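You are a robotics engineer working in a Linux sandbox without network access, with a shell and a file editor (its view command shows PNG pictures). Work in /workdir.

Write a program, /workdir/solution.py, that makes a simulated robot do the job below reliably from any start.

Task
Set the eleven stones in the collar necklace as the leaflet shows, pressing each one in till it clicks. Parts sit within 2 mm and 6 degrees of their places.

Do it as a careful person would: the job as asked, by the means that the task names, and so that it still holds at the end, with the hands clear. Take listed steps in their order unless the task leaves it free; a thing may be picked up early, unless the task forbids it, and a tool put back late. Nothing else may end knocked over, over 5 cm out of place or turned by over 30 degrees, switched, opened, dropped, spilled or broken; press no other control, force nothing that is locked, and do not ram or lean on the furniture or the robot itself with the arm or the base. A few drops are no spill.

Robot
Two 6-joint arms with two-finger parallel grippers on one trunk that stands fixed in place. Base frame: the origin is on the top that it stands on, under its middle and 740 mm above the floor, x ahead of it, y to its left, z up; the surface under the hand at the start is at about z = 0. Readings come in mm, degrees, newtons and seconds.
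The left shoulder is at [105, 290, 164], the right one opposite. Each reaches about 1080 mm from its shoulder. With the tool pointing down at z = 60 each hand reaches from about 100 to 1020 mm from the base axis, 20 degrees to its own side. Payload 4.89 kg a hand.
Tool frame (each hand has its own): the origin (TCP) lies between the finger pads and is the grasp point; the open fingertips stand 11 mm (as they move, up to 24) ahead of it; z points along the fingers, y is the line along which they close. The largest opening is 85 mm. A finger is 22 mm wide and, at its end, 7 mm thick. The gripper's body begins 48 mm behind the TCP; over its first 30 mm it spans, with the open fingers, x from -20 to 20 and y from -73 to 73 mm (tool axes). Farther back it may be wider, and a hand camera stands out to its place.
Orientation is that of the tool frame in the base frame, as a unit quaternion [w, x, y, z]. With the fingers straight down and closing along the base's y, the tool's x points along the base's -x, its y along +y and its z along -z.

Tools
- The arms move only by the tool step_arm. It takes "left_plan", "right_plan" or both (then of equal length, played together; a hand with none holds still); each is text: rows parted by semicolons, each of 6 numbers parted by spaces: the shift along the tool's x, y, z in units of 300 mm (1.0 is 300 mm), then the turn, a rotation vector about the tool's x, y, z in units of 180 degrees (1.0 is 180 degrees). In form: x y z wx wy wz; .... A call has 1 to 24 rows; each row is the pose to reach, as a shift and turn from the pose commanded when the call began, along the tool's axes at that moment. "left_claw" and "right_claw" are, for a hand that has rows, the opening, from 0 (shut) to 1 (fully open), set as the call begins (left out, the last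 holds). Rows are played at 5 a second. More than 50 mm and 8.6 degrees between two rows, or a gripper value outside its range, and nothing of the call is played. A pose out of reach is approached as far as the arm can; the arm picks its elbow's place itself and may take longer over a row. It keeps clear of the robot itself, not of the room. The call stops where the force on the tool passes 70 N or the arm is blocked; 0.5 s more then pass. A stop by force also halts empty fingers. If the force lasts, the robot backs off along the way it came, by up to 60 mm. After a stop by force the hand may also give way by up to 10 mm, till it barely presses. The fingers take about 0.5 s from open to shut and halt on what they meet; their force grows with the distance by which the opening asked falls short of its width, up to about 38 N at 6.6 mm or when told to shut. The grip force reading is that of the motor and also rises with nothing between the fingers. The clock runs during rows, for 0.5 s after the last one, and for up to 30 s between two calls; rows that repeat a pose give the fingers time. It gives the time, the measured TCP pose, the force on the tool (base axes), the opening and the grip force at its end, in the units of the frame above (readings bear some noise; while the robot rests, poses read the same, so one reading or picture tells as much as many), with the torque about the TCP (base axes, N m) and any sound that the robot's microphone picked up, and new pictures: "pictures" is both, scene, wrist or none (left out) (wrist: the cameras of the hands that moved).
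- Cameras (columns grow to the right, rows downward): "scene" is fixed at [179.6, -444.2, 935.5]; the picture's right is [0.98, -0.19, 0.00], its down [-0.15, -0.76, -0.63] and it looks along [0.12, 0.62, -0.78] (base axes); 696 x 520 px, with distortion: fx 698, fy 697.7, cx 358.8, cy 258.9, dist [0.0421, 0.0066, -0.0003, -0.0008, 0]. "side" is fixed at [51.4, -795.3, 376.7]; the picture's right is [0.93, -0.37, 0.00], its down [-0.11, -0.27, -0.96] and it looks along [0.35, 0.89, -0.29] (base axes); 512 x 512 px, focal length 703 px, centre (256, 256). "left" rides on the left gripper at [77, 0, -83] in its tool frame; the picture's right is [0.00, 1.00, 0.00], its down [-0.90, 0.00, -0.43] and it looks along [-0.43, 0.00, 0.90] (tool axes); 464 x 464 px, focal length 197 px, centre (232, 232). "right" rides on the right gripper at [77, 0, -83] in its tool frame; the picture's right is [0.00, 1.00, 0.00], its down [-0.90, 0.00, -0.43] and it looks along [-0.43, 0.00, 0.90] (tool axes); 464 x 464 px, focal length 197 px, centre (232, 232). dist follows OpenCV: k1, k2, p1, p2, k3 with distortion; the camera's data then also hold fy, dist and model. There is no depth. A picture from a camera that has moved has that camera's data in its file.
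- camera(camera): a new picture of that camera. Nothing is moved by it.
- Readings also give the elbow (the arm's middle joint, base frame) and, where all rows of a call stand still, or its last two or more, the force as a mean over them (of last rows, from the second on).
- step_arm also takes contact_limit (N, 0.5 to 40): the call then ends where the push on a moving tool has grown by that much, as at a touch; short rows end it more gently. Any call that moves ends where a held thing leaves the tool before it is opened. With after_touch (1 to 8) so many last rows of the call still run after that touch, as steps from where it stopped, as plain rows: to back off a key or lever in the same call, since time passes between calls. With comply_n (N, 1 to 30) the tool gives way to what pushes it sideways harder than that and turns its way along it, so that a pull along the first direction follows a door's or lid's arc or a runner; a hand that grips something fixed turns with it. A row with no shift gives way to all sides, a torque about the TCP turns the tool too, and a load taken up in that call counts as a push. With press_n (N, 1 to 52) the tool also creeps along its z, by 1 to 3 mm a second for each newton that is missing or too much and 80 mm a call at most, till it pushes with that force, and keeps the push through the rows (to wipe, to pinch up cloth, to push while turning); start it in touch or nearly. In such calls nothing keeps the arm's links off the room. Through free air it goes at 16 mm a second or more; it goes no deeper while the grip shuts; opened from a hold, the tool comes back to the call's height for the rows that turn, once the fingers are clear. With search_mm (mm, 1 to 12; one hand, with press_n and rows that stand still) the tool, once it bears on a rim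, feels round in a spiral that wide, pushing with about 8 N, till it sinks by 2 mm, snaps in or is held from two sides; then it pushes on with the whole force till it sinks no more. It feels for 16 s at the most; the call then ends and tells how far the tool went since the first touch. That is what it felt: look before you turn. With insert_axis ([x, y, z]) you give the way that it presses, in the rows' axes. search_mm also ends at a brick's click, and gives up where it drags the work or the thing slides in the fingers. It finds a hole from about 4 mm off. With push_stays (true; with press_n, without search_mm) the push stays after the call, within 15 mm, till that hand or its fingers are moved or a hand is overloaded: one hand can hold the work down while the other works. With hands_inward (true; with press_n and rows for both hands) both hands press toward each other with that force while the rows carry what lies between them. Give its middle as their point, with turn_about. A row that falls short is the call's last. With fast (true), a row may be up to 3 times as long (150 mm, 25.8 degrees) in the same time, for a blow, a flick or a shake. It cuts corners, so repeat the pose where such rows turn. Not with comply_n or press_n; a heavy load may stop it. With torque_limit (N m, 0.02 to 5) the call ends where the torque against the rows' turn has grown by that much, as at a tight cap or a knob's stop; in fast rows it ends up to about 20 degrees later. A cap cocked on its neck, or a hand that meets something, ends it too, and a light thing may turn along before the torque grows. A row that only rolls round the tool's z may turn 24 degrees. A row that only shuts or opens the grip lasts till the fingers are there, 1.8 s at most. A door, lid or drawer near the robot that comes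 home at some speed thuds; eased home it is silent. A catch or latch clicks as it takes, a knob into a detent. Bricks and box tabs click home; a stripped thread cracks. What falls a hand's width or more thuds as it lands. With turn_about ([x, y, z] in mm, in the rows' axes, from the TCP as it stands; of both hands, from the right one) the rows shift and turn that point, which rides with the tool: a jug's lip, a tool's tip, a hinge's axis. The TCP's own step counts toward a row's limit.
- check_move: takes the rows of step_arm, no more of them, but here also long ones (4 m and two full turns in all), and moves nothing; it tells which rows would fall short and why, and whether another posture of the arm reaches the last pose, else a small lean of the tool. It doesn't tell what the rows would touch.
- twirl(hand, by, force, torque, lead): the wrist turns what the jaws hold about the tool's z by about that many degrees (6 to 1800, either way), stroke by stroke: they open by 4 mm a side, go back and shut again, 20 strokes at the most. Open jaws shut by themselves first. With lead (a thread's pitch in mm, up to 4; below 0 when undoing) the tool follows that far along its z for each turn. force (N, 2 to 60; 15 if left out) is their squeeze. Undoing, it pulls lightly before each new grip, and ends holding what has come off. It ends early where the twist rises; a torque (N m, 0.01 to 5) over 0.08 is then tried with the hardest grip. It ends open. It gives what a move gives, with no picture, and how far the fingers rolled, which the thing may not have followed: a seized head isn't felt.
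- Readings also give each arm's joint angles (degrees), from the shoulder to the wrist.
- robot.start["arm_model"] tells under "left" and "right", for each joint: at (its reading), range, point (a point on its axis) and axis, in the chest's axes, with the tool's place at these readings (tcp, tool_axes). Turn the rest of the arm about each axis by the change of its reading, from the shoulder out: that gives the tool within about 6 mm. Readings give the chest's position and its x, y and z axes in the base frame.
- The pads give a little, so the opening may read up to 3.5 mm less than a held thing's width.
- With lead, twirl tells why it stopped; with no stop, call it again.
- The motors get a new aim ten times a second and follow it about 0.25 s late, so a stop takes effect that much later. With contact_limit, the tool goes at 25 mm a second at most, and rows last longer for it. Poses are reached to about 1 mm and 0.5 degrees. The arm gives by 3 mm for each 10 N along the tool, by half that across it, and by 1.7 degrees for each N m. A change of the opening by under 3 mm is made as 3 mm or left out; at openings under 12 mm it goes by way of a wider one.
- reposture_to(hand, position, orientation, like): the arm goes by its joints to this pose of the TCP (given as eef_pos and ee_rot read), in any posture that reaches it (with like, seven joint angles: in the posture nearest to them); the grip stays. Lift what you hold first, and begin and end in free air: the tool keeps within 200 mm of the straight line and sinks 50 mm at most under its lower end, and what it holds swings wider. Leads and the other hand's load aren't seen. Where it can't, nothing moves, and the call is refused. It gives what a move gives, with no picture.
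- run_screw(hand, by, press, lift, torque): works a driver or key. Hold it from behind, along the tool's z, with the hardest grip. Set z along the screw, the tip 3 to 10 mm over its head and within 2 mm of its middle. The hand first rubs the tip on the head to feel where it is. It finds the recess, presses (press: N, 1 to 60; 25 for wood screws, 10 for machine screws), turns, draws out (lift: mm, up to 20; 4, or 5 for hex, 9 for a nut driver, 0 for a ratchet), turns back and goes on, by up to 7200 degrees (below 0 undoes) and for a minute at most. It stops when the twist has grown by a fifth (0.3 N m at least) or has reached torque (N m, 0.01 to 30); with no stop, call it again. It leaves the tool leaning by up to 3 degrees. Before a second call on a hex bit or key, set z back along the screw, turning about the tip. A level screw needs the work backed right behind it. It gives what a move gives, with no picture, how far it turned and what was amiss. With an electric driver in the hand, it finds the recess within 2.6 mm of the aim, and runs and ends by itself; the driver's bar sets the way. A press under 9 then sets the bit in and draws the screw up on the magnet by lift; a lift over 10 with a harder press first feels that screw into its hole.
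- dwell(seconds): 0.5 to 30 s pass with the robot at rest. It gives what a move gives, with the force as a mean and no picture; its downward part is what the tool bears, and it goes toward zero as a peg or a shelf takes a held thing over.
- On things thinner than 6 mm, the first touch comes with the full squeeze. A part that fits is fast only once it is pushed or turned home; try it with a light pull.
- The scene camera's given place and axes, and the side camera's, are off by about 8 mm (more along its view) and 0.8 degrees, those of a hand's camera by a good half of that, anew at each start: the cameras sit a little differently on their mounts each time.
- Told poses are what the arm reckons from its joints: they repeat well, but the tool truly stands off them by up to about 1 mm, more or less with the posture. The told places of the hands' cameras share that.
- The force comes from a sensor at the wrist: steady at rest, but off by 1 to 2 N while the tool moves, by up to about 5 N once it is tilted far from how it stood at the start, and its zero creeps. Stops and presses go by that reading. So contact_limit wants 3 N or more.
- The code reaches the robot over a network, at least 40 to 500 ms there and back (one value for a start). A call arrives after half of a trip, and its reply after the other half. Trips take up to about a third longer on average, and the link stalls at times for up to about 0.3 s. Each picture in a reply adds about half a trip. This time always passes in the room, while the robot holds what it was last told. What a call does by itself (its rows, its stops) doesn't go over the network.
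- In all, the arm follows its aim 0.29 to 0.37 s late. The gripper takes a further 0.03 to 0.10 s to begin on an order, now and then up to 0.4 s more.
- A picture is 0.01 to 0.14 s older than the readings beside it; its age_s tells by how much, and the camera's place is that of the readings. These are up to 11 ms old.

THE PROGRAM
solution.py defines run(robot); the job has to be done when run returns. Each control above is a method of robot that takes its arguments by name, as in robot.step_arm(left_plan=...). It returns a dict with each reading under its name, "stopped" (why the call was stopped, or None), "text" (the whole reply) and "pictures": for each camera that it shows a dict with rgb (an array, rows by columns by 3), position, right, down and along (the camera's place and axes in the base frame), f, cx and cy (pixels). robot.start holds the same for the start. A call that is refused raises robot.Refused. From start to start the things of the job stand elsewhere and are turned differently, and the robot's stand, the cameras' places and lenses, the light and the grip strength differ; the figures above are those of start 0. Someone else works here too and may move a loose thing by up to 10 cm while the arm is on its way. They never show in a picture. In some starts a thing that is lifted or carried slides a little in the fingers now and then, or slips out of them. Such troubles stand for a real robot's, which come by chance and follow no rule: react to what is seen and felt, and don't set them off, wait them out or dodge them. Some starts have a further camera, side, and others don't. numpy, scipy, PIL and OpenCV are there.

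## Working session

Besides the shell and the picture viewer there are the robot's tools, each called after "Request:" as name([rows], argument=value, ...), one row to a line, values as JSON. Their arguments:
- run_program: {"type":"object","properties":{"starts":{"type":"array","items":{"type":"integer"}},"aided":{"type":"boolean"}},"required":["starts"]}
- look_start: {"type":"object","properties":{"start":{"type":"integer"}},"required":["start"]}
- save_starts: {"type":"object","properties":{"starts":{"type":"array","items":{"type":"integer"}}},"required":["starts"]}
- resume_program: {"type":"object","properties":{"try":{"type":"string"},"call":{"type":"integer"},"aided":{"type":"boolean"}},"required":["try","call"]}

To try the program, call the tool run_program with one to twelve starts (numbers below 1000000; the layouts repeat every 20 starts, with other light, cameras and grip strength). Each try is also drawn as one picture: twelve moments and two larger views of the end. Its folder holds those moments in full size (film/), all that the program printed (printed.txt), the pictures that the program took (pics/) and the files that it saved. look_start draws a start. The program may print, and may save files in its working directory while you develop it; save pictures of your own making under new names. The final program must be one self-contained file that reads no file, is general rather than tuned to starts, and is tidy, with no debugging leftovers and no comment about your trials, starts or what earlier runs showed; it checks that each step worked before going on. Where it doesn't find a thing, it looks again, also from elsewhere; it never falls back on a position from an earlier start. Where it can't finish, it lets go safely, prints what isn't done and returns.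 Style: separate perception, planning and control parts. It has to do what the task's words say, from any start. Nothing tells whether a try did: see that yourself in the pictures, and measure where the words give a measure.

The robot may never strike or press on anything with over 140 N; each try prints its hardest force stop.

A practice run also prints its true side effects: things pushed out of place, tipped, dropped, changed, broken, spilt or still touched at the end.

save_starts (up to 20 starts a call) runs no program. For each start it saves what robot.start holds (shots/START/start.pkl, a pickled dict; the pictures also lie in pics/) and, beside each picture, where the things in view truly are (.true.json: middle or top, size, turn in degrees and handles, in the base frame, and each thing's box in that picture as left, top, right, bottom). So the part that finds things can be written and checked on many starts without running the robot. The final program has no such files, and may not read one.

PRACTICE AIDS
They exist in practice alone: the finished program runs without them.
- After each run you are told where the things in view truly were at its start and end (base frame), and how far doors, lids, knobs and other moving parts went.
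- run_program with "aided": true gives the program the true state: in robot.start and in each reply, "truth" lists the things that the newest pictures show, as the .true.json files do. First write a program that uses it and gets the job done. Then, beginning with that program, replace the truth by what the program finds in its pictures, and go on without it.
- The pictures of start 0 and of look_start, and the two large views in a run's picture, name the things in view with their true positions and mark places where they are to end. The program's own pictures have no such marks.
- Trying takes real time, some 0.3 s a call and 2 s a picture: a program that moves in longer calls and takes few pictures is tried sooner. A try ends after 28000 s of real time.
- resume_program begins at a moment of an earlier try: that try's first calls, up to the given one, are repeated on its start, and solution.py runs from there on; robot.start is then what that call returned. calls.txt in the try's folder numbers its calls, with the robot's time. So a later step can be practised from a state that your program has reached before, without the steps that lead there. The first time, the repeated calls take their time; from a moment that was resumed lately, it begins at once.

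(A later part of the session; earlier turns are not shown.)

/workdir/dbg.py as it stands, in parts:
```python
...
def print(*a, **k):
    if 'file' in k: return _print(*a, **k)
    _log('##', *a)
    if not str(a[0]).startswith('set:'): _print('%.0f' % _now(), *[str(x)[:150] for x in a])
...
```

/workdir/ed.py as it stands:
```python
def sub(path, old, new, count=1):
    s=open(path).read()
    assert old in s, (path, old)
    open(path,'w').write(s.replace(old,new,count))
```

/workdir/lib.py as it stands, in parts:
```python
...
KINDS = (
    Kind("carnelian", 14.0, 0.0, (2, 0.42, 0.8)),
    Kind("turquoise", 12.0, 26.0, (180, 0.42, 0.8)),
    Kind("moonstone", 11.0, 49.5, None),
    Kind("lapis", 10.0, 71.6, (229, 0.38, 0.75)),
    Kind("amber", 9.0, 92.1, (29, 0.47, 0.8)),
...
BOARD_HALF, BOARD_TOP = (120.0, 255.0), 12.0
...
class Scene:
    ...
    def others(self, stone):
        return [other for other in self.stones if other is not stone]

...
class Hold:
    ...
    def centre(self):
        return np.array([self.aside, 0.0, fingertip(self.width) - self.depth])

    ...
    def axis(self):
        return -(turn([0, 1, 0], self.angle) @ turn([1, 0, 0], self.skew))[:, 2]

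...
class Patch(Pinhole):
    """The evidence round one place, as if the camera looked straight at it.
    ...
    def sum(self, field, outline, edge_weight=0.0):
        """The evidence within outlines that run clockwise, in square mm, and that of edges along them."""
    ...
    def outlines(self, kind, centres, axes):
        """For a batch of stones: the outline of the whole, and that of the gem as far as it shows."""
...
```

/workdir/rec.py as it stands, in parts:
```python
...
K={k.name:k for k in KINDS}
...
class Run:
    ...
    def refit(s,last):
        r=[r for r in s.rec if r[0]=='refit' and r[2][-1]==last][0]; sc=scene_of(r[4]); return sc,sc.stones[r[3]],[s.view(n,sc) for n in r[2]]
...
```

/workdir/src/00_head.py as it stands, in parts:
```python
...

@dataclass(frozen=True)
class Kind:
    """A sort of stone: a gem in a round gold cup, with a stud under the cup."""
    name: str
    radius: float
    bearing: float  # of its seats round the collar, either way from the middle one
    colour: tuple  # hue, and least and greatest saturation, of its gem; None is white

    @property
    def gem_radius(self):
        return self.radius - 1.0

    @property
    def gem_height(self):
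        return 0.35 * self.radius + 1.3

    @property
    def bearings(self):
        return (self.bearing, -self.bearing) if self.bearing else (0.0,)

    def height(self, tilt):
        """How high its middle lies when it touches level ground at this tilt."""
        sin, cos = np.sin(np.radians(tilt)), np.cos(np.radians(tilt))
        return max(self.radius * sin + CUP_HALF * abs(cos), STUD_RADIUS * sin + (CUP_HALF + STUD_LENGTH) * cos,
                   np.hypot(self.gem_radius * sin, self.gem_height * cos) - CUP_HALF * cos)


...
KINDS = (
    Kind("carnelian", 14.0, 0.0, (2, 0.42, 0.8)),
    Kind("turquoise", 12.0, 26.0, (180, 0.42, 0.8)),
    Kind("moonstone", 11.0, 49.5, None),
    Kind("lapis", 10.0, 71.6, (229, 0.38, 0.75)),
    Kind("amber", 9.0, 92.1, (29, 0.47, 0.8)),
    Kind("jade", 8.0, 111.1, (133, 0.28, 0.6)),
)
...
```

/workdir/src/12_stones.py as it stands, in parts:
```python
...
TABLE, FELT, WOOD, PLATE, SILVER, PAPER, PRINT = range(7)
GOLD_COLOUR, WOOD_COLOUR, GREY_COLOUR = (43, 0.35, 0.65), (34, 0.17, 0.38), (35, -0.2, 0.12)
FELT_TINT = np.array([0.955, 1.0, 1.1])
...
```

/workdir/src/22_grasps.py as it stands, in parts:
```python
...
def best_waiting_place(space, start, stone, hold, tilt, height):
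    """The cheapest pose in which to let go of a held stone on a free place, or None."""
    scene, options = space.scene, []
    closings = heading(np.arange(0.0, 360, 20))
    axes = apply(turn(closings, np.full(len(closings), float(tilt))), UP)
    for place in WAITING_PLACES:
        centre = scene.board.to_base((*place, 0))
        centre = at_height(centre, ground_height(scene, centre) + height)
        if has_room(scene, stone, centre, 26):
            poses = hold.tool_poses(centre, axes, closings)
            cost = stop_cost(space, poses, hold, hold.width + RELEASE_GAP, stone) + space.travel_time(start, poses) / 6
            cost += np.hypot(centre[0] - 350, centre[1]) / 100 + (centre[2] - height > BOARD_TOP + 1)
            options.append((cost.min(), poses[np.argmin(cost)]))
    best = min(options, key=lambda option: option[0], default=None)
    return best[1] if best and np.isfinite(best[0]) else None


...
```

```bash
cd /workdir && cat src/32_job.py; cat dbg.py; cat mk.sh
```

```text
# ======================================================================================
# Control: the job
# ======================================================================================

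PARKING = np.array([420.0, 290.0, 400.0])  # of the left hand; the right one's is its mirror image
# The left hand's round of views: a target from the board's middle, the tool's yaw and pitch, and the distance.
ROUND_OF_VIEWS = (((-12, 187), 0, 0, 190), ((-130, 210), 0, 25, 230), ((-130, 30), 40, 15, 220),
                  ((0, 40), 90, 0, 200), ((60, 270), -60, -10, 200), ((70, 110), 0, -15, 190))
PRESSES, FINGERTIP_PRESSES = (17.0, 24.0, 31.0, 39.0), (24.0, 39.0, 50.0)
IN_HOLE, ON_RIM = 3.5, 8.0  # a stone that first touches less far above its place than this is there
MOST_STEPS, MOST_SETBACKS = 70, 16


class Job:
    def __init__(self, robot):
        self.scene = Scene()
        self.arms = [Arm(robot, hand) for hand in SIDE]
        self.random = np.random.default_rng(0)
        self.setbacks = self.setbacks_at_last_click = 0
        self.lost_at = None  # where a stone was last seen before a setback

    # ---- getting about

    def other(self, arm):
        return self.arms[arm is self.arms[0]]

    def space(self, arm):
        return Space(self.scene, arm.hand, self.other(arm).pose, self.whim)

    def route(self, arm, goal, opening, carried=None):
        rows = self.space(arm).route(arm.pose, goal, opening, carried)
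        if rows is None:
            raise Setback(f"the {arm.hand} hand finds no free way")
        return rows

    def park(self, arm):
        goal = Pose(PARKING * (1, SIDE[arm.hand], 1), TOOL_DOWN)
        if np.linalg.norm(arm.pose.p - goal.p) > 10:
            arm.follow(self.route(arm, goal, FULL_OPENING), FULL_OPENING)

    def arms_for(self, stone):
        """Both arms, the one on the stone's side first."""
        return sorted(self.arms, key=lambda arm: -SIDE[arm.hand] * stone.centre[1])

    def whim(self, shape):
        """Random costs that give other grasps once the same stone has caused more than one setback."""
        return self.random.uniform(0, 4, shape) * (self.setbacks > self.setbacks_at_last_click + 1)

    def scatter(self, spread):
        """A random offset that gives other views after a setback, and none before."""
        return self.random.uniform(-1, 1, np.shape(spread)) * spread * (self.setbacks > 0)

    # ---- looking

    def look(self, arm, rows, opening=None):
        return prepared(arm.look(rows, opening), self.scene, arm.gains)

    def look_from_above(self):
        """Finds the board and the leaflet roughly, from high above the table."""
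        views, offset = [], self.scatter((60, 0, 30))
        for arm in self.arms:
            arm.follow(arm.line(Pose(at_height(arm.pose.p, PARKING[2]), arm.pose.R)), FULL_OPENING)
        for arm in self.arms:
            views.append(arm.look(arm.line(Pose((PARKING + offset) * (1, SIDE[arm.hand], 1), TOOL_DOWN))))
        board = find_board(views)
        if board is None:
            raise Setback("the board isn't found")
        self.scene.board, self.scene.leaflet = board, find_leaflet(views, board)
        self.scene.collar = Pose(board.to_base(COLLAR_MIDDLE), board.R)

    def look_at(self, arm, wishes):
        """Views as near as may be to these, each given as its target, the tool's yaw and pitch, and the distance."""
        self.park(self.other(arm))
        views = []
        for wish in wishes:
            rows = plan_survey_view(self.space(arm), arm.pose, *wish)
            if rows:
                views.append(arm.look(rows, FULL_OPENING))
        return views

    def look_round(self, arm):
        """Views of the arm's side of the table, and of the place where a stone was lost if that is on this side."""
        side = SIDE[arm.hand]
        wishes = [(self.scene.board.to_base((x, side * y, 15) + self.scatter((40, 40, 0))), side * yaw, pitch, distance)
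                  for (x, y), yaw, pitch, distance in ROUND_OF_VIEWS]
        if self.lost_at is not None and side * self.lost_at[1] > 0:
            wishes += [(at_height(self.lost_at, 15.0), yaw + self.scatter(30), 5, 230) for yaw in (-60, 60)]
        return self.look_at(arm, wishes)

    def calibrate_cameras(self, rounds):
        """Finds each camera's true mount and colours, and with them the board's exact place."""
        fits = [calibrate(views, self.scene.board) for views in rounds]
        if None in fits:
            raise Setback("too few of the rests' holes are seen")
        boards = [board for _, board in fits]
        board = Pose.flat(*np.mean([(*board.p[:2], board.yaw) for board in boards], axis=0))
        self.scene.board, self.scene.collar = board, Pose(board.to_base(COLLAR_MIDDLE), board.R)
        for arm, views, (mount, _) in zip(self.arms, rounds, fits):
            arm.mount, arm.gains = mount, white_balance(views, self.scene)

    def survey(self):
        """Finds everything afresh."""
        scene, calibrated = self.scene, self.arms[0].gains is not None
        if not calibrated:
            self.look_from_above()
        rounds = [self.look_round(arm) for arm in self.arms]
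        if not calibrated:
            self.calibrate_cameras(rounds)
            scene.leaflet = find_leaflet(sum(rounds, []), scene.board)
        views = [prepared(view, scene, arm.gains) for arm, views in zip(self.arms, rounds) for view in views]
        scene.stones = [stone for stone in scene.stones if stone.is_set]
        scene.stones += [settled(scene, stone) for stone in find_stones(views, scene, scene.stones)]
        collar = find_collar(views, scene)
        if collar is None:
            raise Setback("the collar isn't found")
        scene.place_collar(collar)

    def refit(self, stone, views):
        """Brings what is known of a stone up to date; tells whether the views, and the last above all, show it."""
        others = self.scene.others(stone)
        found = fit_stone(views, stone.centre, [stone.kind] if stone.gauged else KINDS, others)
        if not found or found.score < 0.35 or not may_lie_there(self.scene, found):
            return False
        if confirmation(views[-1], found, others) < -0.25:
            return False
        found = settled(self.scene, found)
        stone.kind, stone.centre, stone.axis, stone.score = found.kind, found.centre, found.axis, found.score
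        return True

    def inspect(self, arm, stone):
        """Finds from close by what a stone is and just how it lies; returns the views, or None if there are too few."""
        self.lost_at = stone.centre
        for _ in range(3):
            views = []
            for _ in range(2 if stone.tilt < 15 else 3):
                rows = plan_close_view(self.space(arm), arm.pose, stone.centre, [view.camera.p for view in views])
                if rows is None:
                    return None
                views.append(self.look(arm, rows, FULL_OPENING))
            if self.refit(stone, views):
                return views
            strays = find_stones(views, self.scene, self.scene.others(stone))
            if not strays:
                break
            stone.centre, stone.axis = strays[0].centre, strays[0].axis
        raise Setback(f"the {stone.kind.name} isn't where it was")

    # ---- handling a stone

    def aim(self, arm, stone, kind, views):
        """Plans a stone's transfer and stands ready over it, having seen that it is still there; or None."""
        for _ in range(3):
            planned, transfer = replace(stone), plan_transfer(self.space(arm), arm.pose, stone, stone.kind is kind)
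            if transfer is None:
                return None
            views.append(self.look(arm, self.route(arm, backed_off(transfer.pick), transfer.opening), transfer.opening))
            if not self.refit(stone, views):
                raise Setback(f"the {stone.kind.name} isn't where it was")
            moved = stone.centre - planned.centre
            if stone.kind is planned.kind and np.linalg.norm(moved) < 1.5 and angle_between(stone.axis, planned.axis) < 5:
                break
        return replace(transfer, pick=transfer.pick.shifted(moved))

    def take(self, arm, stone, transfer):
        """Grips and lifts a stone; tells whether it has, which it hasn't if the stone proves to be of another size."""
        if not arm.creep(transfer.pick.shifted(-2 * transfer.pick.R[:, 2]), 4.0):
            arm.creep(transfer.pick, 1.0)
        if np.linalg.norm(arm.pose.p - transfer.pick.p) > 1.8:
            raise Setback(f"the fingers met something on their way to the {stone.kind.name}")
        arm.grip(0.0)
        if not transfer.hold.skew:
            self.gauge(arm, stone)
        if stone.kind is not transfer.hold.kind:
            self.let_go(arm)
            return False
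        arm.withdraw(lifted(arm.pose, transfer.hold))
        self.check_grip(arm, stone, transfer.hold)
        return True

    def gauge(self, arm, stone):
        """Tells the kind of the gripped stone by its width."""
        kind = min(KINDS, key=lambda kind: abs(2 * kind.radius - 0.3 - arm.width))
        if abs(2 * kind.radius - 0.3 - arm.width) > 1.1:
            raise Setback(f"the fingers missed the {stone.kind.name}")
        stone.kind, stone.gauged = kind, True

    def check_grip(self, arm, stone, hold):
        """Makes sure that the stone is still between the fingers, and notes where it is."""
        stone.centre, stone.axis = arm.pose.to_base(hold.centre), arm.pose.R @ hold.axis
        self.lost_at = stone.centre
        if arm.width < hold.width - 4:
            raise Setback(f"the {stone.kind.name} slipped out of the fingers")

    def carry(self, arm, stone, hold, place):
        """Brings a stone over a place; returns the view from there."""
        view = self.look(arm, self.route(arm, lifted(place, hold), hold.width, stone))
        self.check_grip(arm, stone, hold)
        return view

    def let_go(self, arm):
        arm.grip(arm.width + RELEASE_GAP + 0.3)
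        arm.withdraw(backed_off(arm.pose))

    def put_down(self, arm, stone, hold, place):
        """Sets a held stone down on a waiting place."""
        self.carry(arm, stone, hold, place)
        if not arm.creep(place.shifted(4 * UP), 4.0):
            arm.creep(place.shifted(-5 * UP), 0.7)
        self.check_grip(arm, stone, hold)
        if arm.pose.p[2] > place.p[2] + 7:
            arm.withdraw(lifted(arm.pose, hold))
            raise Setback("a waiting place isn't free")
        self.let_go(arm)

    def press_home(self, arm, place):
        """Lowers a held stone's stud into the seat and presses; tells whether the stud is in its hole."""
        clicks = arm.clicks
        if not arm.creep(place.shifted(7 * UP), 4.0):
            arm.follow([place.shifted(7 * UP)])
            arm.creep(place.shifted(-5 * UP), 1.0)
        short = arm.pose.p[2] - place.p[2]
        if short > ON_RIM or short > IN_HOLE and not arm.feel_for_hole(PRESSES[0]):
            return False
        for force in PRESSES:
            if arm.clicks == clicks and arm.pose.p[2] > place.p[2] - 1.5:
                arm.press(force)
        return arm.clicks > clicks or arm.pose.p[2] < place.p[2] + IN_HOLE

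    def press_with_fingertips(self, arm, stone, seat):
        """Presses on the gem of a stone that stands in its seat but hasn't clicked; tells whether it is home."""
        clicks, touching = arm.clicks, plan_pressing(self.space(arm), arm.pose, stone, seat)
        if touching is None:
            return False
        arm.grip(0.0)
        arm.follow(self.route(arm, backed_off(touching, 15), 0.0))
        arm.creep(touching.shifted(-5 * UP), 1.0)
        short = arm.pose.p[2] - touching.p[2]
        for force in FINGERTIP_PRESSES:
            if arm.clicks == clicks and abs(short) < IN_HOLE:
                arm.press(force)
        arm.withdraw(backed_off(touching))
        return arm.clicks > clicks or abs(short) < 1.5

    def mark_set(self, stone, seat):
        stone.seat, self.setbacks_at_last_click = seat, self.setbacks
        self.scene.place_collar(self.scene.collar)
        print(f"set: {stone.kind.name}")

    def line_up(self, arm, stone, hold, place):
        """Brings a held stone right over a seat as the camera now shows it; returns the pose and seat, or None."""
        for _ in range(3):
            view = self.carry(arm, stone, hold, place)
            self.scene.place_collar(find_collar([view], self.scene) or self.scene.collar)
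            best = best_seat(self.space(arm), arm.pose, stone, hold)
            if best is None:
                return None
            _, place, seat = best
            if np.linalg.norm((place.p - arm.pose.p)[:2]) < 8 and rotation_size(arm.pose.R.T @ place.R) < 22:
                arm.follow(arm.line(lifted(place, hold)))
                return place, seat
        return None

    def insert(self, arm, stone, hold, place):
        """Sets a held stone in a seat, or puts it down again for a better grasp."""
        for _ in range(2):
            goal, clicks = self.line_up(arm, stone, hold, place), arm.clicks
            if goal is None:
                break
            place, seat = goal
            if self.press_home(arm, place):
                stone.centre, stone.axis = self.scene.seated(seat), UP
                if arm.clicks > clicks:
                    self.mark_set(stone, seat)
                return self.let_go(arm)
            arm.withdraw(lifted(arm.pose, hold))
            self.check_grip(arm, stone, hold)
        place = plan_putting_down(self.space(arm), arm.pose, stone, hold)
        if place is None:
            raise Setback(f"there is no place for the {stone.kind.name}")
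        self.put_down(arm, stone, hold, place)

    def handle(self, arm, stone, kind):
        """Does the next thing that a stone needs while this kind is due; tells whether the arm had a way to."""
        views = self.inspect(arm, stone)
        if views is None:
            return False
        seat = seat_under(self.scene, stone) if stone.kind is kind else None
        if seat is not None and self.press_with_fingertips(arm, stone, seat):
            self.mark_set(stone, seat)
            return True
        transfer = self.aim(arm, stone, kind, views)
        if transfer and self.take(arm, stone, transfer):
            finish = self.put_down if transfer.seat is None else self.insert
            finish(arm, stone, transfer.hold, transfer.place)
        return transfer is not None

    # ---- the whole job

    def advance(self, kind):
        """Makes one move that brings a stone of this kind nearer to its seat."""
        wanted = next_stone(self.scene, kind)
        if wanted is None:
            raise Setback(f"the next {kind.name} isn't found")
        first = self.arms_for(wanted)[0]
        self.park(self.other(first))
        for stone in stones_to_move(self.space(first), first.pose, wanted, kind):
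            for arm in self.arms_for(stone):
                self.park(self.other(arm))
                if self.handle(arm, stone, kind):
                    return
        raise Setback(f"there is no way to take the next {kind.name}")

    def check_collar(self):
        """Looks over the finished collar; a seat that is seen to be empty is free again."""
        scene, arm = self.scene, min(self.arms, key=lambda arm: arm.pose.p[2])
        views = self.look_at(arm, [(scene.collar.to_base((-20, y, SEAT_TOP)), -y, 0, 170) for y in (45, -45)])
        views = [prepared(view, scene, arm.gains) for view in views]
        missing = [stone for stone in scene.stones if stone.is_set and is_empty(views, scene, stone.seat)]
        if missing:
            scene.stones = [stone for stone in scene.stones if stone not in missing]
            raise Setback(f"{len(missing)} of the stones that clicked aren't seen in their seats")

    def free_hand(self, arm):
        """Lowers whatever the hand still holds till it touches, lets go and backs off."""
        if arm.width > 60:
            return
        if arm.reply[f"{arm.hand}_grasp_force"] > 10:
            if arm.width > 10:
                arm.creep(Pose(at_height(arm.pose.p, 10.0), arm.pose.R), 3.0)
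            self.let_go(arm)
        elif self.space(arm).clearance(Pose.batch([arm.pose]), arm.width)[0] < 10:
            arm.withdraw(backed_off(arm.pose))

    def work(self):
        """Takes the leaflet's steps in their order, starting from a fresh look after each setback."""
        fresh = False
        for _ in range(MOST_STEPS):
            try:
                if not fresh:
                    for arm in self.arms:
                        self.free_hand(arm)
                    self.survey()
                    fresh = True
                kind = due_kind(self.scene)
                if kind is None:
                    return self.check_collar()
                self.advance(kind)
            except Setback as setback:
                print(setback)
                self.setbacks, fresh = self.setbacks + 1, False
                if self.setbacks >= MOST_SETBACKS:
                    return

    def leave(self):
        """Empties the hands and takes them well clear of the work."""
        for arm in self.arms:
            try:
                self.free_hand(arm)
                if self.scene.board is not None:
                    self.park(arm)
            except Setback as setback:
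                print(setback)


def run(robot):
    job = Job(robot)
    job.work()
    job.leave()
    left = [kind.name for kind in KINDS for _ in job.scene.free_seats(kind)]
    print("not set: " + ", ".join(left) if left else "all eleven stones are set")


# ---------------- development wrapper (not part of the final program)
import pickle as _pk, time as _tm, traceback as _tb
np.set_printoptions(precision=1, suppress=True, linewidth=200)
_LOG = open('log.txt', 'w'); _REC = []; _J = {}
def _now():
    return max(a.reply['t'] for a in _J['job'].arms)
def _log(*a):
    print('%6.1f' % _now(), *a, file=_LOG, flush=True)
_print = print
def print(*a, **k):
    if 'file' in k: return _print(*a, **k)
    _log('##', *a)
    if not str(a[0]).startswith('set:'): _print('%.0f' % _now(), *[str(x)[:150] for x in a])
def _truth(p):
    a = max(_J['job'].arms, key=lambda a: a.reply['t'])
    T = [t for t in a.reply.get('truth') or [] if 'stone' in t['name']]
    if not T: return ''
    t = min(T, key=lambda t: np.linalg.norm(np.array(t['centre']) - p))
    return 'TRUE %s %s t%d' % (t['name'][:4], np.array(t['centre']) - p, t['tilt'])
def _st(s): return '%s %s t%.0f s%.2f' % (s.kind.name[:4], s.centre, s.tilt, s.score)
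def _hs(h): return '(%.1f %.1f %.1f %d)' % (h.angle, h.aside, h.depth, h.skew)
def _wrap(owner, name, after):
    f = owner[name] if isinstance(owner, dict) else getattr(owner, name)
    def g(*a, **k):
        t0 = _tm.process_time(); r = f(*a, **k); after(r, _tm.process_time() - t0, *a, **k); return r
    owner.__setitem__(name, g) if isinstance(owner, dict) else setattr(owner, name, g)
def _slim(v):
    return dict(rgb=v.rgb.astype(np.uint8), f=v.f, centre=v.centre, tool=(v.tool.p, v.tool.R), camera=(v.camera.p, v.camera.R), opening=v.opening, gains=v.gains, n=getattr(v, 'n', -1))
def _scene():
    s = _J['job'].scene
    return dict(board=(s.board.p, s.board.R), collar=(s.collar.p, s.collar.R), leaflet=(s.leaflet.p, s.leaflet.R), stones=[(t.kind.name, t.centre, t.axis, t.seat) for t in s.stones])
_VIEWS = []
def _looked(v, dt, arm, *a, **k):
    v.n = len(_VIEWS); d = _slim(v); d['rgb'] = cv2.imencode('.png', d['rgb'])[1]; d['gains'] = arm.gains
    _VIEWS.append((d, arm.hand, arm.reply.get('truth')))
_wrap(Arm, 'look', _looked)
def _played(r, dt, arm, rows, opening=None, **k):
    _J['calls'] = _J.get('calls', 0) + 1
    if 'contact_limit' in k or 'press_n' in k or r or opening == 0 or arm.reply.get('heard'):
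        _log('   #%d' % _J['calls'], arm.hand[0], 'lim', k.get('contact_limit'), k.get('press_n', ''), 'err', arm.pose.p - rows[-1].p, 'z %.1f' % arm.pose.p[2], 'F', arm.reply[arm.hand + '_ft_force'], 'w', arm.width, arm.reply.get('heard', ''), (r or '')[31:75], arm.reply.get('the %s tool went since the first touch' % arm.hand, ''))
_wrap(Arm, 'play', _played)
_G = globals()
def _refit(r, dt, job, stone, views):
    _log('refit', r, _st(stone), [v.n for v in views], _truth(stone.centre))
    _REC.append(('refit', r, [v.n for v in views], job.scene.stones.index(stone), _scene()))
_wrap(Job, 'refit', _refit)
_wrap(Job, 'survey', lambda r, dt, job: (_log('survey %.0fs' % dt, len(_VIEWS), job.scene.collar.p, *['\n          ' + _st(s) for s in job.scene.loose]), _REC.append(('survey', len(_VIEWS), _scene()))))
def _plan(tag):
    def f(p, dt, space, start, stone, *a):
        _log(tag, space.hand, '%.1fs' % dt, p and 'hold %s gap %.0f tilts %.0f %.0f end %.0f cost %.1f seat %s' % (_hs(p.hold), p.opening - p.hold.width, tool_tilt(p.pick), tool_tilt(p.place), angle_between(p.place.R @ p.hold.axis, UP), p.cost, p.seat))
        if tag == 'turn': _J['turns'] = _J.get('turns', 0) + 1
    return f
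_wrap(_G, 'plan_setting', _plan('setting')); _wrap(_G, 'plan_turning', _plan('turn'))
def _carry(v, dt, job, arm, stone, hold, place):
    _log('hold', _hs(hold), v.n, _truth(v.tool.to_base(hold.centre)))
    _REC.append(('hold', v.n, (hold.kind.name, hold.angle, hold.aside, hold.depth), None, _scene()))
_wrap(Job, 'carry', _carry)
_wrap(Job, 'press_with_fingertips', lambda r, dt, job, arm, stone, seat: _log('fingertips', r))
def _checked(r, dt, job, arm, wishes):
    _REC.append(('look_at', [v.n for v in r], _scene()))
    if due_kind(job.scene) is None:
        _log('final', len(r))
_wrap(Job, 'look_at', _checked)
_wrap(_G, 'find_collar', lambda r, dt, views, scene: _log('collar', r and (r.p - at_height(scene.collar.p, 0.), round(r.yaw - scene.collar.yaw, 1))))
_wrap(Job, 'press_home', lambda r, dt, job, arm, place: (_log('home', r, arm.pose.p - place.p, 'tool axes', place.to_local(arm.pose.p)), _REC.append(('home', r, (arm.pose.p, arm.pose.R), (place.p, place.R)))))
_init = Job.__init__
def _newinit(self, robot): _init(self, robot); _J['job'] = self
Job.__init__ = _newinit
_run = run
def run(robot):
    try: _run(robot)
    except Exception: _print(_tb.format_exc()[-900:])
    _print('t %.0f calls %d views %d turns %d cpu %.0f' % (_now(), _J['calls'], len(_VIEWS), _J.get('turns', 0), _tm.process_time()))
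    _pk.dump(dict(rec=_REC, views=_VIEWS, mounts={a.hand: (a.mount.p, a.mount.R, a.gains) for a in _J['job'].arms}), open('data.pkl', 'wb'))
#!/bin/sh
P="src/00_head.py src/10_views.py src/12_stones.py src/14_collar.py src/20_planning.py src/22_grasps.py src/30_arm.py src/32_job.py"
python3 build.py lib.py $P
if [ "$1" = final ]; then python3 build.py solution.py $P; else python3 build.py solution.py $P dbg.py; fi
python3 -c "import ast;ast.parse(open('solution.py').read())"
```

```bash
cd /workdir && cat rec.py a3.py t3.py a4.py; ls runs | head -80; sed -n 40,60p src/12_stones.py
```

```text
import subprocess; subprocess.run('python3 build.py lib.py src/00_head.py src/10_views.py src/12_stones.py src/14_collar.py src/20_planning.py src/22_grasps.py src/30_arm.py src/32_job.py',shell=True,cwd='/workdir')
import lib; from lib import *
import pickle,glob,time
from mont import mont
from ds import lab
np.set_printoptions(precision=1,suppress=True,linewidth=200)
K={k.name:k for k in KINDS}
def scene_of(s):
    return Scene(Pose(*s['board']),Pose(*s['collar']),Pose(*s['leaflet']),[Stone(K[n],c,a,seat=b) for n,c,a,b in s['stones']])
class Run:
    def __init__(s,name):
        s.name=name; d=pickle.load(open(f'/workdir/runs/{name}/data.pkl','rb')); s.rec=d['rec']; s.raw=d['views']; s.mounts=d.get('mounts')
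        s.gains={h:v['gains'] for v,h,t in s.raw if v['gains'] is not None}
        if s.mounts: s.gains={h:m[2] for h,m in s.mounts.items()}
    def view(s,n,scene=None):
        d,h,t=s.raw[n]; v=View.__new__(View); v.f=d['f']; v.centre=d['centre']; v.tool=Pose(*d['tool']); v.camera=Pose(*d['camera']); v.rgb=(d['rgb'] if d['rgb'].ndim==3 else cv2.imdecode(d['rgb'],1)).astype(np.float32); v.opening=d['opening']; v.n=n; v.truth=t; v.hand=h
        if s.mounts: v.set_mount(Pose(*s.mounts[h][:2]))
        return prepared(v,scene,s.gains[h]) if scene else v
    def refit(s,last):
        r=[r for r in s.rec if r[0]=='refit' and r[2][-1]==last][0]; sc=scene_of(r[4]); return sc,sc.stones[r[3]],[s.view(n,sc) for n in r[2]]
    def survey(s,i):
        r=[r for r in s.rec if r[0]=='survey'][i]; sc=scene_of(r[2]); used=set()
        for q in s.rec:
            if q[0]=='refit': used|=set(q[2])
            if q[0]=='hold': used.add(q[1])
        ns=[]
        for n in range(r[1]-1,1,-1):
            if n in used or len(ns)>=14: break
            ns.append(n)
        return sc,[s.view(n,sc) for n in ns[::-1]]
def tile(w,st,others=(),z=2):
    p=Patch(w,st.centre,list(others)); im=p.rgb[24:104,24:104,::-1].astype(np.uint8); im=cv2.resize(im,None,fx=z,fy=z)
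    ev=np.stack([(p.evidence[n]*p.seen)[24:104,24:104] for n in(st.kind.name,'gold','gold')],-1); ev=cv2.resize((ev*127+127).astype(np.uint8),None,fx=z,fy=z)
    for o,c in zip(p.outlines(st.kind,st.centre[None],st.axis[None]),((0,0,255),(0,255,0))):
        cv2.polylines(ev,[np.round(((o[0]-24+.5)*z-.5)*8).astype(np.int32)],True,c,1,cv2.LINE_AA,3)
    return [im,lab(ev,'%.2f'%confirmation(w,st,list(others)))]
from rec import *
import sys
out=[]; rng=np.random.default_rng(0)
for f in sorted(sum([glob.glob(f'runs/{a}_*/data.pkl') for a in sys.argv[1:]],[])):
    R=Run(f.split('/')[1]); done=0
    for r in R.rec:
        if r[0]!='refit' or len(r[2])<3: continue
        done+=1
        if done>22: break
        sc,st,V=R.refit(r[2][-1]); O=sc.others(st)
        T=[t for t in V[-1].truth or [] if 'stone' in t['name']]
        d=min([np.linalg.norm(t['centre']-st.centre) for t in T]+[99])
        f=fit_stone(V,st.centre,KINDS,O)
        if f: out.append((R.name,r[2][-1],f.kind.name,'true' if d<8 else 'gone',f.score,confirmation(V[-1],f,O),f.tilt,may_lie_there(sc,f)))
        for _ in range(1):
            c=st.centre+heading(rng.uniform(0,360))*rng.uniform(30,50); c[2]=ground_height(sc,c)+8.2
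            if not T or min(np.linalg.norm(t['centre']-c) for t in T)<27: continue
            ab=replace(st,centre=c); out.append((R.name,r[2][-1],st.kind.name,'absent',0,confirmation(V[-1],ab,sc.stones),st.tilt,True))
            ph=fit_stone(V,c,KINDS,sc.stones)
            if ph and may_lie_there(sc,ph): out.append((R.name,r[2][-1],ph.kind.name,'phantom',ph.score,confirmation(V[-1],ph,sc.stones),ph.tilt,True))
pickle.dump(out,open('tmp/a3.pkl','wb'))
np.set_printoptions(precision=2)
for tag in('true','absent','gone','phantom'):
    S=[o for o in out if o[3]==tag]
    if not S: continue
    q=[0,1,5,50,95,99,100]
    print(tag,len(S),'score',np.percentile([o[4] for o in S],q),'last',np.percentile([o[5] for o in S],q))
for o in out:
    if o[3]=='gone' or o[3]=='phantom' and o[4]>0.2 or o[3]=='true' and (o[4]<0.5 or o[5]<0.2 or not o[7]) or o[3]=='absent' and o[5]>-0.25: print(o[:4],np.array(o[4:]))
import build; build.build(['src/00_head.py','src/10_views.py','src/12_stones.py','src/14_collar.py','src/20_planning.py','src/22_grasps.py'],'lib.py')
import lib; from lib import *
from ds import *
import time,sys
np.set_printoptions(precision=1,suppress=True,linewidth=200)
D=load(); C=pickle.load(open('tmp/cal.pkl','rb')); K={k.name:k for k in KINDS}
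def scene(k):
    B=Pose(*C[k]['B']['left']); B.p=at_height((B.p+C[k]['B']['right'][0])/2,0.)
    return Scene(board=B,collar=Pose(B.to_base(COLLAR_MIDDLE),B.R),leaflet=Pose(*C[k]['leaf']))
def prep(k):
    sc=scene(k); V=views(lib,D[k],C[k])
    G={h:white_balance([w for v,w in V if v['hand']==h and v['tag']=='survey'],sc) for h in SIDE}
    for v,w in V:
        w.gains=G[v['hand']]; w.labels=backdrop(w,sc); w.seen=w.unhidden(2)*(w.labels!=PRINT)
    return sc,V
def tile(w,st,place):
    p=Patch(w,place,[]); im=p.rgb[24:104,24:104,::-1].astype(np.uint8); im=cv2.resize(im,None,fx=1.6,fy=1.6)
    ev=np.stack([(p.evidence[n]*p.seen)[24:104,24:104] for n in(st.kind.name,'gold','gold')],-1); ev=cv2.resize((ev*127+127).astype(np.uint8),None,fx=1.6,fy=1.6)
    for o,c in zip(p.outlines(st.kind,st.centre[None],st.axis[None]),((0,0,255),(0,255,0))):
        for i in(im,ev): cv2.polylines(i,[np.round(((o[0]-24+.5)*1.6-.5)*8).astype(np.int32)],True,c,1,cv2.LINE_AA,3)
    return [im,ev]
if __name__=='__main__':
  res=[]; ims=[]; t0=time.time()
  for k,d in D.items():
    sc,V=prep(k); ST=[t for t in d['truth'] if 'stone' in t['name']]
    stones=[Stone(K[t['name'].split()[0]],np.array(t['centre']),UP) for t in ST]
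    for i,t in enumerate(ST):
        W=[w for v,w in V if v['tag']=='stone%d'%i]
        if not W or (k,i) in((1,2),(13,2),(19,5)): continue
        place=np.array(t['centre'])+np.random.default_rng(i).normal(0,1.5,3)
        st=fit_stone(W,place,KINDS,[s for j,s in enumerate(stones) if j!=i])
        h=stone_hull(st); e=(h.min(0)+h.max(0))/2-t['centre']
        bad=st.kind!=stones[i].kind or abs(st.tilt-t['tilt'])>5 or np.abs(e).max()>1.6 or st.score<0.45
        res.append((*e,st.tilt-t['tilt'],st.score,t['tilt']))
        if bad:
            print(k,i,t['name'][:4],t['tilt'],'->',st.kind.name[:4],round(st.tilt),e,round(st.score,2))
            ims+=[lab(x,'%d.%d'%(k,i)) for w in W for x in tile(w,st,st.centre)]
  res=np.array(res); np.set_printoptions(precision=2); print(len(res),res.mean(0),res.std(0),np.percentile(res[:,4],[0,5,50]),time.time()-t0)
  mont(ims[:120],'tmp/m.png',12,1)
from rec import *
import sys
import t3
def report(name,F,ST,W):
    used=set(); s=''; ms=[]
    for t in ST:
        e=[np.linalg.norm(f.centre-t['centre']) for f in F]+[99]; j=int(np.argmin(e))
        if e[j]>7: s+=' MISS %s %s t%d(%d views)'%(t['name'][:4],t['centre'],t['tilt'],len(views_of(W,np.array(t['centre']),9))); continue
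        f=F[j]; used.add(j); ms.append(f.score)
        if f.kind.name[:4]!=t['name'][:4] or e[j]>3.5 or abs(f.tilt-t['tilt'])>20: s+=' [%s %d: %s %d e%.1f]'%(t['name'][:4],t['tilt'],f.kind.name[:4],f.tilt,e[j])
    for j,f in enumerate(F):
        if j not in used: s+=' FALSE %s %s t%d %.2f'%(f.kind.name[:4],f.centre.round(),f.tilt,f.score)
    print(name,'min %.2f'%min(ms+[9]),s,flush=True)
if sys.argv[1]=='old':
    for k,d in t3.D.items():
        sc,V=t3.prep(k); W=[w for v,w in V if v['tag']=='survey']
        report(k,find_stones(W,sc,[]),[t for t in d['truth'] if 'stone' in t['name']],W)
else:
  for f in sorted(sum([glob.glob(f'runs/{a}_*/data.pkl') for a in sys.argv[1:]],[])):
    R=Run(f.split('/')[1]); n=len([r for r in R.rec if r[0]=='survey']); leaf=None
    for i in range(min(n,9)):
        sc,W=R.survey(i); leaf=leaf or sc.leaflet; sc.leaflet=leaf; W=[prepared(w,sc,w.gains) for w in W]
        known=[s for s in sc.stones if s.is_set]
        ST={tuple(t['centre']):t for w in W for t in w.truth or [] if 'stone' in t['name'] and all(np.linalg.norm(t['centre']-s.centre)>6 for s in known)}
        report('%s.%d'%(R.name,i),find_stones(W,sc,known),list(ST.values()),W)
002_start1
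003_start0
004_start0
005_start0
007_start0
008_start0
009_start1
009_start5
009_start7
009_start9
010_start0
010_start10
010_start12
010_start13
010_start14
010_start15
010_start16
010_start19
010_start2
010_start3
010_start37
010_start8
011_start0
011_start1
011_start4
011_start9
012_start10
012_start11
012_start12
012_start13
012_start14
012_start15
012_start2
012_start3
012_start5
012_start6
012_start7
012_start8
013_start0
014_start14
014_start15
014_start16
014_start18
014_start19
014_start3
014_start37
015_start100
015_start101
015_start102
015_start103
015_start104
015_start105
015_start106
015_start107
015_start108
015_start109
016_start14
016_start5
016_start7
        view.paint(labels, scene.board.to_base(inside), FELT)
    for middle in REST_MIDDLES:
        view.paint(labels, scene.board.to_base(block(middle, REST_HALF, BOARD_TOP, REST_TOP)), WOOD)
    bearings = np.linspace(-COLLAR_END - 4, COLLAR_END + 4, 33)
    half = np.interp(np.abs(bearings), *PLATE_HALF_WIDTHS)
    plate = np.stack([on_collar(bearings, z, COLLAR_RADIUS + side * half)
                      for side, z in product((-1, 1), (BOARD_TOP, PLATE_TOP + 1))], axis=1)
    for piece in zip(plate, plate[1:]):
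        view.paint(labels, scene.collar.to_base(piece), PLATE)
    for kind, bearing in SEATS:
        seat = drum(on_collar(bearing, 0), kind.radius + SEAT_BRIM, PLATE_TOP, SEAT_TOP)
        view.paint(labels, scene.collar.to_base(seat), SILVER)
    for pin in PINS:
        view.paint(labels, scene.board.to_base(drum(np.array(pin), PIN_RADIUS, BOARD_TOP, PIN_TOP)), SILVER)
    return labels


def colour_misfit(chroma, clipped, colour, glossy):
    """How unlikely each pixel is on a surface of this colour; gloss and glare wash a colour out."""
    hue, least, greatest = colour
    turned = chroma * np.complex64(np.exp(-1j * np.radians(hue)))
```

```bash
cd /workdir && cat > a13.py <<'E'
from rec import *
import sys
out={k.name:[] for k in KINDS}; ims=[]
for f in sorted(sum([glob.glob(f'runs/{a}_*/data.pkl') for a in ('012','014','015','016')],[])):
    R=Run(f.split('/')[1]); seen=set()
    for r in R.rec:
        if r[0]!='refit' or not r[1]: continue
        if r[4]['stones'][r[3]][0]=='moonstone': continue
        if (r[3],r[4]['stones'][r[3]][0]) in seen: continue
        if np.degrees(np.arccos(r[4]['stones'][r[3]][2][2]))>50: continue
        if r[4]['stones'][r[3]][0]!='jade' and len(out[r[4]['stones'][r[3]][0]])>60: continue
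        seen.add((r[3],r[4]['stones'][r[3]][0]))
        sc,st,V=R.refit(r[2][-1])
        for v in V[:2]:
            p=Patch(v,st.centre,sc.others(st)); o=p.outlines(st.kind,st.centre[None],st.axis[None])[1][0]
            m=np.zeros((128,128),np.uint8); cv2.fillPoly(m,[np.round(o).astype(np.int32)],1); m=cv2.erode(m,np.ones((5,5)))*(p.seen>0)
            if m.sum()<60: continue
            rgb=p.rgb[m>0]; cl=rgb.max(-1)>247; rgb=rgb*v.gains
            rr,g,b=(rgb/(rgb.max(-1,keepdims=True)+10)).T; ch=rr-(g+b)/2+0.866j*(g-b)
            ch=ch[~cl]
            if len(ch)<30: continue
            out[st.kind.name].append((R.name,ch,p.evidence[st.kind.name][m>0].mean()))
pickle.dump(out,open('tmp/a13.pkl','wb'))
np.set_printoptions(precision=2)
for k,L in out.items():
    if not L: continue
    ch=np.concatenate([c for _,c,_ in L]); h=np.degrees(np.angle(ch*np.exp(-1j*np.radians(K[k].colour[0]))))+K[k].colour[0]
    print(k,len(L),K[k].colour,'hue',np.percentile(h,[2,10,25,50,75,90,98]).round(),'sat',np.percentile(abs(ch),[2,10,25,50,75,90,98]),'ev',np.percentile([e for _,_,e in L],[0,5,50]))
for n,c,e in out['jade'][::3]: print(n,np.percentile(np.degrees(np.angle(c)),[10,50,90]).round(),np.percentile(abs(c),[10,50,90]),round(float(e),2))
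E
time python3 a13.py
```

```text
carnelian 58 (2, 0.42, 0.8) hue [-24.  -5.   0.   2.   3.   4.   9.] sat [0.14 0.32 0.51 0.6  0.66 0.71 0.75] ev [0.77 0.83 0.97]
turquoise 62 (180, 0.42, 0.8) hue [169. 176. 179. 180. 182. 185. 190.] sat [0.19 0.36 0.49 0.58 0.65 0.69 0.72] ev [0.77 0.94 0.99]
lapis 61 (229, 0.38, 0.75) hue [223. 226. 228. 229. 230. 232. 236.] sat [0.2  0.35 0.45 0.53 0.59 0.63 0.66] ev [0.77 0.87 0.98]
amber 62 (29, 0.47, 0.8) hue [16. 23. 26. 28. 30. 32. 35.] sat [0.19 0.36 0.5  0.59 0.65 0.69 0.72] ev [0.6  0.77 0.97]
jade 110 (133, 0.28, 0.6) hue [105. 122. 128. 133. 138. 146. 160.] sat [0.15 0.24 0.34 0.41 0.46 0.49 0.51] ev [0.19 0.64 0.94]
012_start10 [ 48. 126. 136.] [0.11 0.38 0.47] 0.67
012_start10 [134. 136. 137.] [0.41 0.49 0.52] 1.0
012_start11 [123. 134. 141.] [0.24 0.43 0.5 ] 0.95
012_start12 [119. 127. 133.] [0.29 0.44 0.49] 0.92
012_start12 [126. 130. 142.] [0.33 0.45 0.5 ] 0.99
012_start13 [124. 132. 150.] [0.22 0.41 0.49] 0.93
012_start2 [127. 136. 161.] [0.28 0.38 0.46] 0.67
012_start2 [136. 141. 143.] [0.32 0.46 0.5 ] 0.97
012_start5 [114. 126. 138.] [0.26 0.38 0.48] 0.85
012_start6 [130. 133. 140.] [0.3  0.45 0.5 ] 0.96
012_start7 [123. 137. 163.] [0.27 0.34 0.45] 0.65
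012_start7 [125. 139. 169.] [0.25 0.34 0.45] 0.54
012_start8 [130. 133. 139.] [0.31 0.42 0.46] 0.99
014_start14 [120. 129. 135.] [0.27 0.43 0.48] 0.93
014_start15 [124. 131. 156.] [0.25 0.38 0.47] 0.87
014_start15 [120. 130. 139.] [0.26 0.41 0.46] 0.96
014_start16 [132. 134. 141.] [0.24 0.43 0.48] 0.99
014_start18 [125. 134. 143.] [0.2  0.37 0.47] 0.98
014_start19 [118. 129. 145.] [0.2  0.4  0.47] 0.9
014_start19 [118. 128. 140.] [0.21 0.38 0.46] 0.92
014_start3 [141. 144. 159.] [0.3  0.43 0.49] 0.62
014_start37 [120. 139. 161.] [0.22 0.34 0.46] 0.75
015_start100 [112. 132. 150.] [0.24 0.34 0.46] 0.83
015_start100 [114. 133. 153.] [0.22 0.35 0.46] 0.77
015_start101 [127. 134. 138.] [0.36 0.47 0.52] 0.91
015_start102 [130. 137. 146.] [0.25 0.38 0.45] 0.98
015_start103 [123. 135. 155.] [0.23 0.37 0.46] 0.89
015_start103 [125. 134. 145.] [0.25 0.42 0.48] 0.99
015_start104 [115. 131. 148.] [0.2  0.39 0.48] 0.86
015_start105 [128. 132. 139.] [0.27 0.43 0.49] 0.99
015_start106 [125. 137. 150.] [0.22 0.36 0.45] 0.91
015_start106 [126. 132. 137.] [0.3  0.45 0.49] 0.96
015_start107 [128. 134. 138.] [0.22 0.44 0.52] 0.97
015_start108 [128. 136. 145.] [0.26 0.39 0.44] 0.97
015_start109 [122. 131. 141.] [0.17 0.42 0.5 ] 0.94
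015_start109 [124. 129. 141.] [0.25 0.41 0.44] 0.96
016_start5 [ 98. 116. 129.] [0.28 0.37 0.43] 0.19
real	0m6.126s
user	0m5.898s
sys	0m0.392s
```

```bash
cd /workdir && python3 a3.py 014 016 > tmp/a3_before.txt 2>&1; python3 - <<'E'
from ed import sub
sub('src/00_head.py','''    colour: tuple  # hue, and least and greatest saturation, of its gem; None is white
''','''    colour: Colour  # of its gem; None is white
''')
sub('src/00_head.py','''@dataclass(frozen=True)
class Kind:''','''@dataclass(frozen=True)
class Colour:
    hue: float
    least: float  # saturation
    greatest: float
    leeway: float = 0.0  # of the hue, either way


@dataclass(frozen=True)
class Kind:''')
sub('src/00_head.py','''    Kind("carnelian", 14.0, 0.0, (2, 0.42, 0.8)),
    Kind("turquoise", 12.0, 26.0, (180, 0.42, 0.8)),
    Kind("moonstone", 11.0, 49.5, None),
    Kind("lapis", 10.0, 71.6, (229, 0.38, 0.75)),
    Kind("amber", 9.0, 92.1, (29, 0.47, 0.8)),
    Kind("jade", 8.0, 111.1, (133, 0.28, 0.6)),''','''    Kind("carnelian", 14.0, 0.0, Colour(2, 0.42, 0.8)),
    Kind("turquoise", 12.0, 26.0, Colour(180, 0.42, 0.8)),
    Kind("moonstone", 11.0, 49.5, None),
    Kind("lapis", 10.0, 71.6, Colour(229, 0.38, 0.75)),
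    Kind("amber", 9.0, 92.1, Colour(29, 0.47, 0.8)),
    Kind("jade", 8.0, 111.1, Colour(131, 0.26, 0.6, leeway=16)),''')
sub('src/12_stones.py','''GOLD_COLOUR, WOOD_COLOUR, GREY_COLOUR = (43, 0.35, 0.65), (34, 0.17, 0.38), (35, -0.2, 0.12)''','''GOLD_COLOUR, WOOD_COLOUR, GREY_COLOUR = Colour(43, 0.35, 0.65), Colour(34, 0.17, 0.38), Colour(35, -0.2, 0.12)''')
sub('src/12_stones.py','''    hue, least, greatest = colour
    turned = chroma * np.complex64(np.exp(-1j * np.radians(hue)))
    along, aside = turned.real, turned.imag
    misfit = (aside / 0.045) ** 2 / 2 + ((along - np.clip(along, least, greatest)) / 0.05) ** 2 / 2
    aside = aside - clipped * np.clip(aside, 0, 0.3 * np.abs(along))  # overexposure turns warm hues yellow
    washed = (aside / 0.06) ** 2 / 2 + ((along - np.clip(along, 0, greatest)) / 0.08) ** 2 / 2
''','''    turned = chroma * np.complex64(np.exp(-1j * np.radians(colour.hue)))
    along, slack = turned.real, np.abs(turned.real) * float(np.tan(np.radians(colour.leeway)))
    aside = turned.imag - np.clip(turned.imag, -slack, slack)
    misfit = (aside / 0.045) ** 2 / 2 + ((along - np.clip(along, colour.least, colour.greatest)) / 0.05) ** 2 / 2
    aside = aside - clipped * np.clip(aside, 0, 0.3 * np.abs(along))  # overexposure turns warm hues yellow
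    washed = (aside / 0.06) ** 2 / 2 + ((along - np.clip(along, 0, colour.greatest)) / 0.08) ** 2 / 2
''')
E
sed -i 's/K\[k\].colour\[0\]/K[k].colour.hue/g' a13.py; python3 a3.py 014 016 > tmp/a3_after.txt 2>&1; cat tmp/a3_before.txt; echo; cat tmp/a3_after.txt; python3 a13.py | head -5
```

```text
true 173 score [0.39 0.5  0.69 0.87 1.06 1.12 1.15] last [0.06 0.39 0.54 0.85 1.12 1.22 1.25]
absent 167 score [0. 0. 0. 0. 0. 0. 0.] last [-1.12 -1.12 -1.11 -0.94 -0.    0.    0.01]
gone 1 score [0.18 0.18 0.18 0.18 0.18 0.18 0.18] last [-1.07 -1.07 -1.07 -1.07 -1.07 -1.07 -1.07]
phantom 124 score [-1.1  -1.09 -1.07 -0.75 -0.09  0.06  0.14] last [-1.12 -1.12 -1.1  -0.66  0.01  0.19  0.36]
('014_start14', 35, 'moonstone', 'true') [ 0.49  0.06 90.99  1.  ]
('014_start14', 40, 'moonstone', 'absent') [ 0.   -0.   22.73  1.  ]
('014_start14', 76, 'jade', 'absent') [ 0.   0.  34.5  1. ]
('014_start15', 46, 'amber', 'absent') [0. 0. 0. 1.]
('014_start15', 51, 'amber', 'absent') [  0.    -0.   179.31   1.  ]
('014_start19', 53, 'jade', 'absent') [ 0.   -0.01  0.    1.  ]
('014_start19', 57, 'jade', 'absent') [  0.     0.   176.83   1.  ]
('014_start3', 65, 'jade', 'absent') [ 0.   -0.11  0.    1.  ]
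('014_start3', 69, 'jade', 'absent') [0. 0. 0. 1.]
('014_start37', 30, 'amber', 'absent') [ 0.   -0.15  0.    1.  ]
('014_start37', 35, 'turquoise', 'gone') [ 0.18 -1.07  1.95  1.  ]
('014_start37', 57, 'moonstone', 'absent') [0.   0.01 0.   1.  ]
('014_start37', 86, 'amber', 'absent') [ 0.   0.  27.2  1. ]
('016_start5', 19, 'amber', 'absent') [ 0.   -0.09 29.68  1.  ]
('016_start5', 33, 'amber', 'absent') [ 0.   -0.   85.66  1.  ]
('016_start5', 62, 'jade', 'true') [ 0.39  0.54 31.16  1.  ]

true 173 score [0.49 0.58 0.7  0.88 1.06 1.12 1.15] last [0.06 0.43 0.58 0.85 1.12 1.22 1.25]
absent 167 score [0. 0. 0. 0. 0. 0. 0.] last [-1.12 -1.12 -1.11 -0.94 -0.    0.    0.01]
gone 1 score [0.18 0.18 0.18 0.18 0.18 0.18 0.18] last [-1.07 -1.07 -1.07 -1.07 -1.07 -1.07 -1.07]
phantom 124 score [-1.1  -1.09 -1.07 -0.75 -0.08  0.06  0.14] last [-1.12 -1.12 -1.1  -0.67  0.01  0.19  0.36]
('014_start14', 35, 'moonstone', 'true') [ 0.49  0.06 90.99  1.  ]
('014_start14', 40, 'moonstone', 'absent') [ 0.   -0.   22.73  1.  ]
('014_start14', 76, 'jade', 'absent') [ 0.   0.  34.5  1. ]
('014_start15', 46, 'amber', 'absent') [0. 0. 0. 1.]
('014_start15', 51, 'amber', 'absent') [  0.    -0.   179.31   1.  ]
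('014_start19', 53, 'jade', 'absent') [ 0.   -0.01  0.    1.  ]
('014_start19', 57, 'jade', 'absent') [  0.     0.   176.83   1.  ]
('014_start3', 65, 'jade', 'absent') [ 0.   -0.11  0.    1.  ]
('014_start3', 69, 'jade', 'absent') [0. 0. 0. 1.]
('014_start37', 30, 'amber', 'absent') [ 0.   -0.15  0.    1.  ]
('014_start37', 35, 'turquoise', 'gone') [ 0.18 -1.07  1.95  1.  ]
('014_start37', 57, 'moonstone', 'absent') [0.   0.01 0.   1.  ]
('014_start37', 86, 'amber', 'absent') [ 0.   0.  27.2  1. ]
('016_start5', 19, 'amber', 'absent') [ 0.   -0.09 29.68  1.  ]
('016_start5', 33, 'amber', 'absent') [ 0.   -0.   85.66  1.  ]
carnelian 58 Colour(hue=2, least=0.42, greatest=0.8, leeway=0.0) hue [-24.  -5.   0.   2.   3.   4.   9.] sat [0.14 0.32 0.51 0.6  0.66 0.71 0.75] ev [0.77 0.83 0.97]
turquoise 62 Colour(hue=180, least=0.42, greatest=0.8, leeway=0.0) hue [169. 176. 179. 180. 182. 185. 190.] sat [0.19 0.36 0.49 0.58 0.65 0.69 0.72] ev [0.77 0.94 0.99]
lapis 61 Colour(hue=229, least=0.38, greatest=0.75, leeway=0.0) hue [223. 226. 228. 229. 230. 232. 236.] sat [0.2  0.35 0.45 0.53 0.59 0.63 0.66] ev [0.77 0.87 0.98]
amber 62 Colour(hue=29, least=0.47, greatest=0.8, leeway=0.0) hue [16. 23. 26. 28. 30. 32. 35.] sat [0.19 0.36 0.5  0.59 0.65 0.69 0.72] ev [0.6  0.77 0.97]
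jade 110 Colour(hue=131, least=0.26, greatest=0.6, leeway=16) hue [105. 122. 128. 133. 138. 146. 160.] sat [0.15 0.24 0.34 0.41 0.46 0.49 0.51] ev [0.77 0.88 0.99]
```

```bash
cd /workdir && python3 - <<'E'
from ed import sub
sub('src/22_grasps.py','''/ 100 + (centre[2] - height > BOARD_TOP + 1)''','''/ 100 + 2 * (centre[2] - height > BOARD_TOP + 1)''')
E
(python3 a4.py 014 016 > tmp/a4_new.txt 2>&1 &) ; python3 a4.py old; sleep 20; cat tmp/a4_new.txt
```

```text
0 min 0.52  [moon 0: moon 8 e4.1]
1 min 0.54 
2 min 0.64 
3 min 0.57 
5 min 0.52 
7 min 0.60 
8 min 0.52 
9 min 0.54  [ambe 180: ambe 152 e2.1] [jade 154: ambe 155 e2.7]
10 min 0.55 
12 min 0.61 
13 min 0.60 
14 min 0.35  [moon 90: ambe 127 e6.4]
15 min 0.58 
16 min 0.67 
19 min 0.67  [jade 180: ambe 106 e0.7]
37 min 0.48 
014_start14.0 min 0.32  [moon 90: ambe 122 e6.6]
014_start15.0 min 0.59 
014_start16.0 min 0.65 
014_start16.1 min 0.62 
014_start16.2 min 0.68 
014_start18.0 min 0.59 
014_start19.0 min 0.68  [jade 180: ambe 5 e1.1]
014_start3.0 min 0.55 
014_start37.0 min 0.51 
014_start37.1 min 0.48  [ambe 0: ambe 38 e2.2]
014_start37.2 min 9.00  MISS moon [315.0, -7.0, 23.0] t0(9 views)
014_start37.3 min 9.00  MISS moon [315.0, -7.0, 23.0] t0(9 views)
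014_start37.4 min 9.00  MISS moon [315.0, -7.0, 23.0] t0(9 views)
014_start37.5 min 9.00  MISS moon [315.0, -7.0, 23.0] t0(9 views)
014_start37.6 min 9.00  MISS moon [315.0, -7.0, 23.0] t0(9 views)
014_start37.7 min 9.00  MISS moon [315.0, -7.0, 23.0] t0(9 views)
014_start37.8 min 9.00  MISS moon [315.0, -7.0, 23.0] t0(9 views)
016_start14.0 min 0.32  [moon 90: ambe 129 e7.0]
016_start5.0 min 0.53 
016_start7.0 min 0.61 
```

```bash
cd /workdir && ./mk.sh
```

```text
(no output)
```

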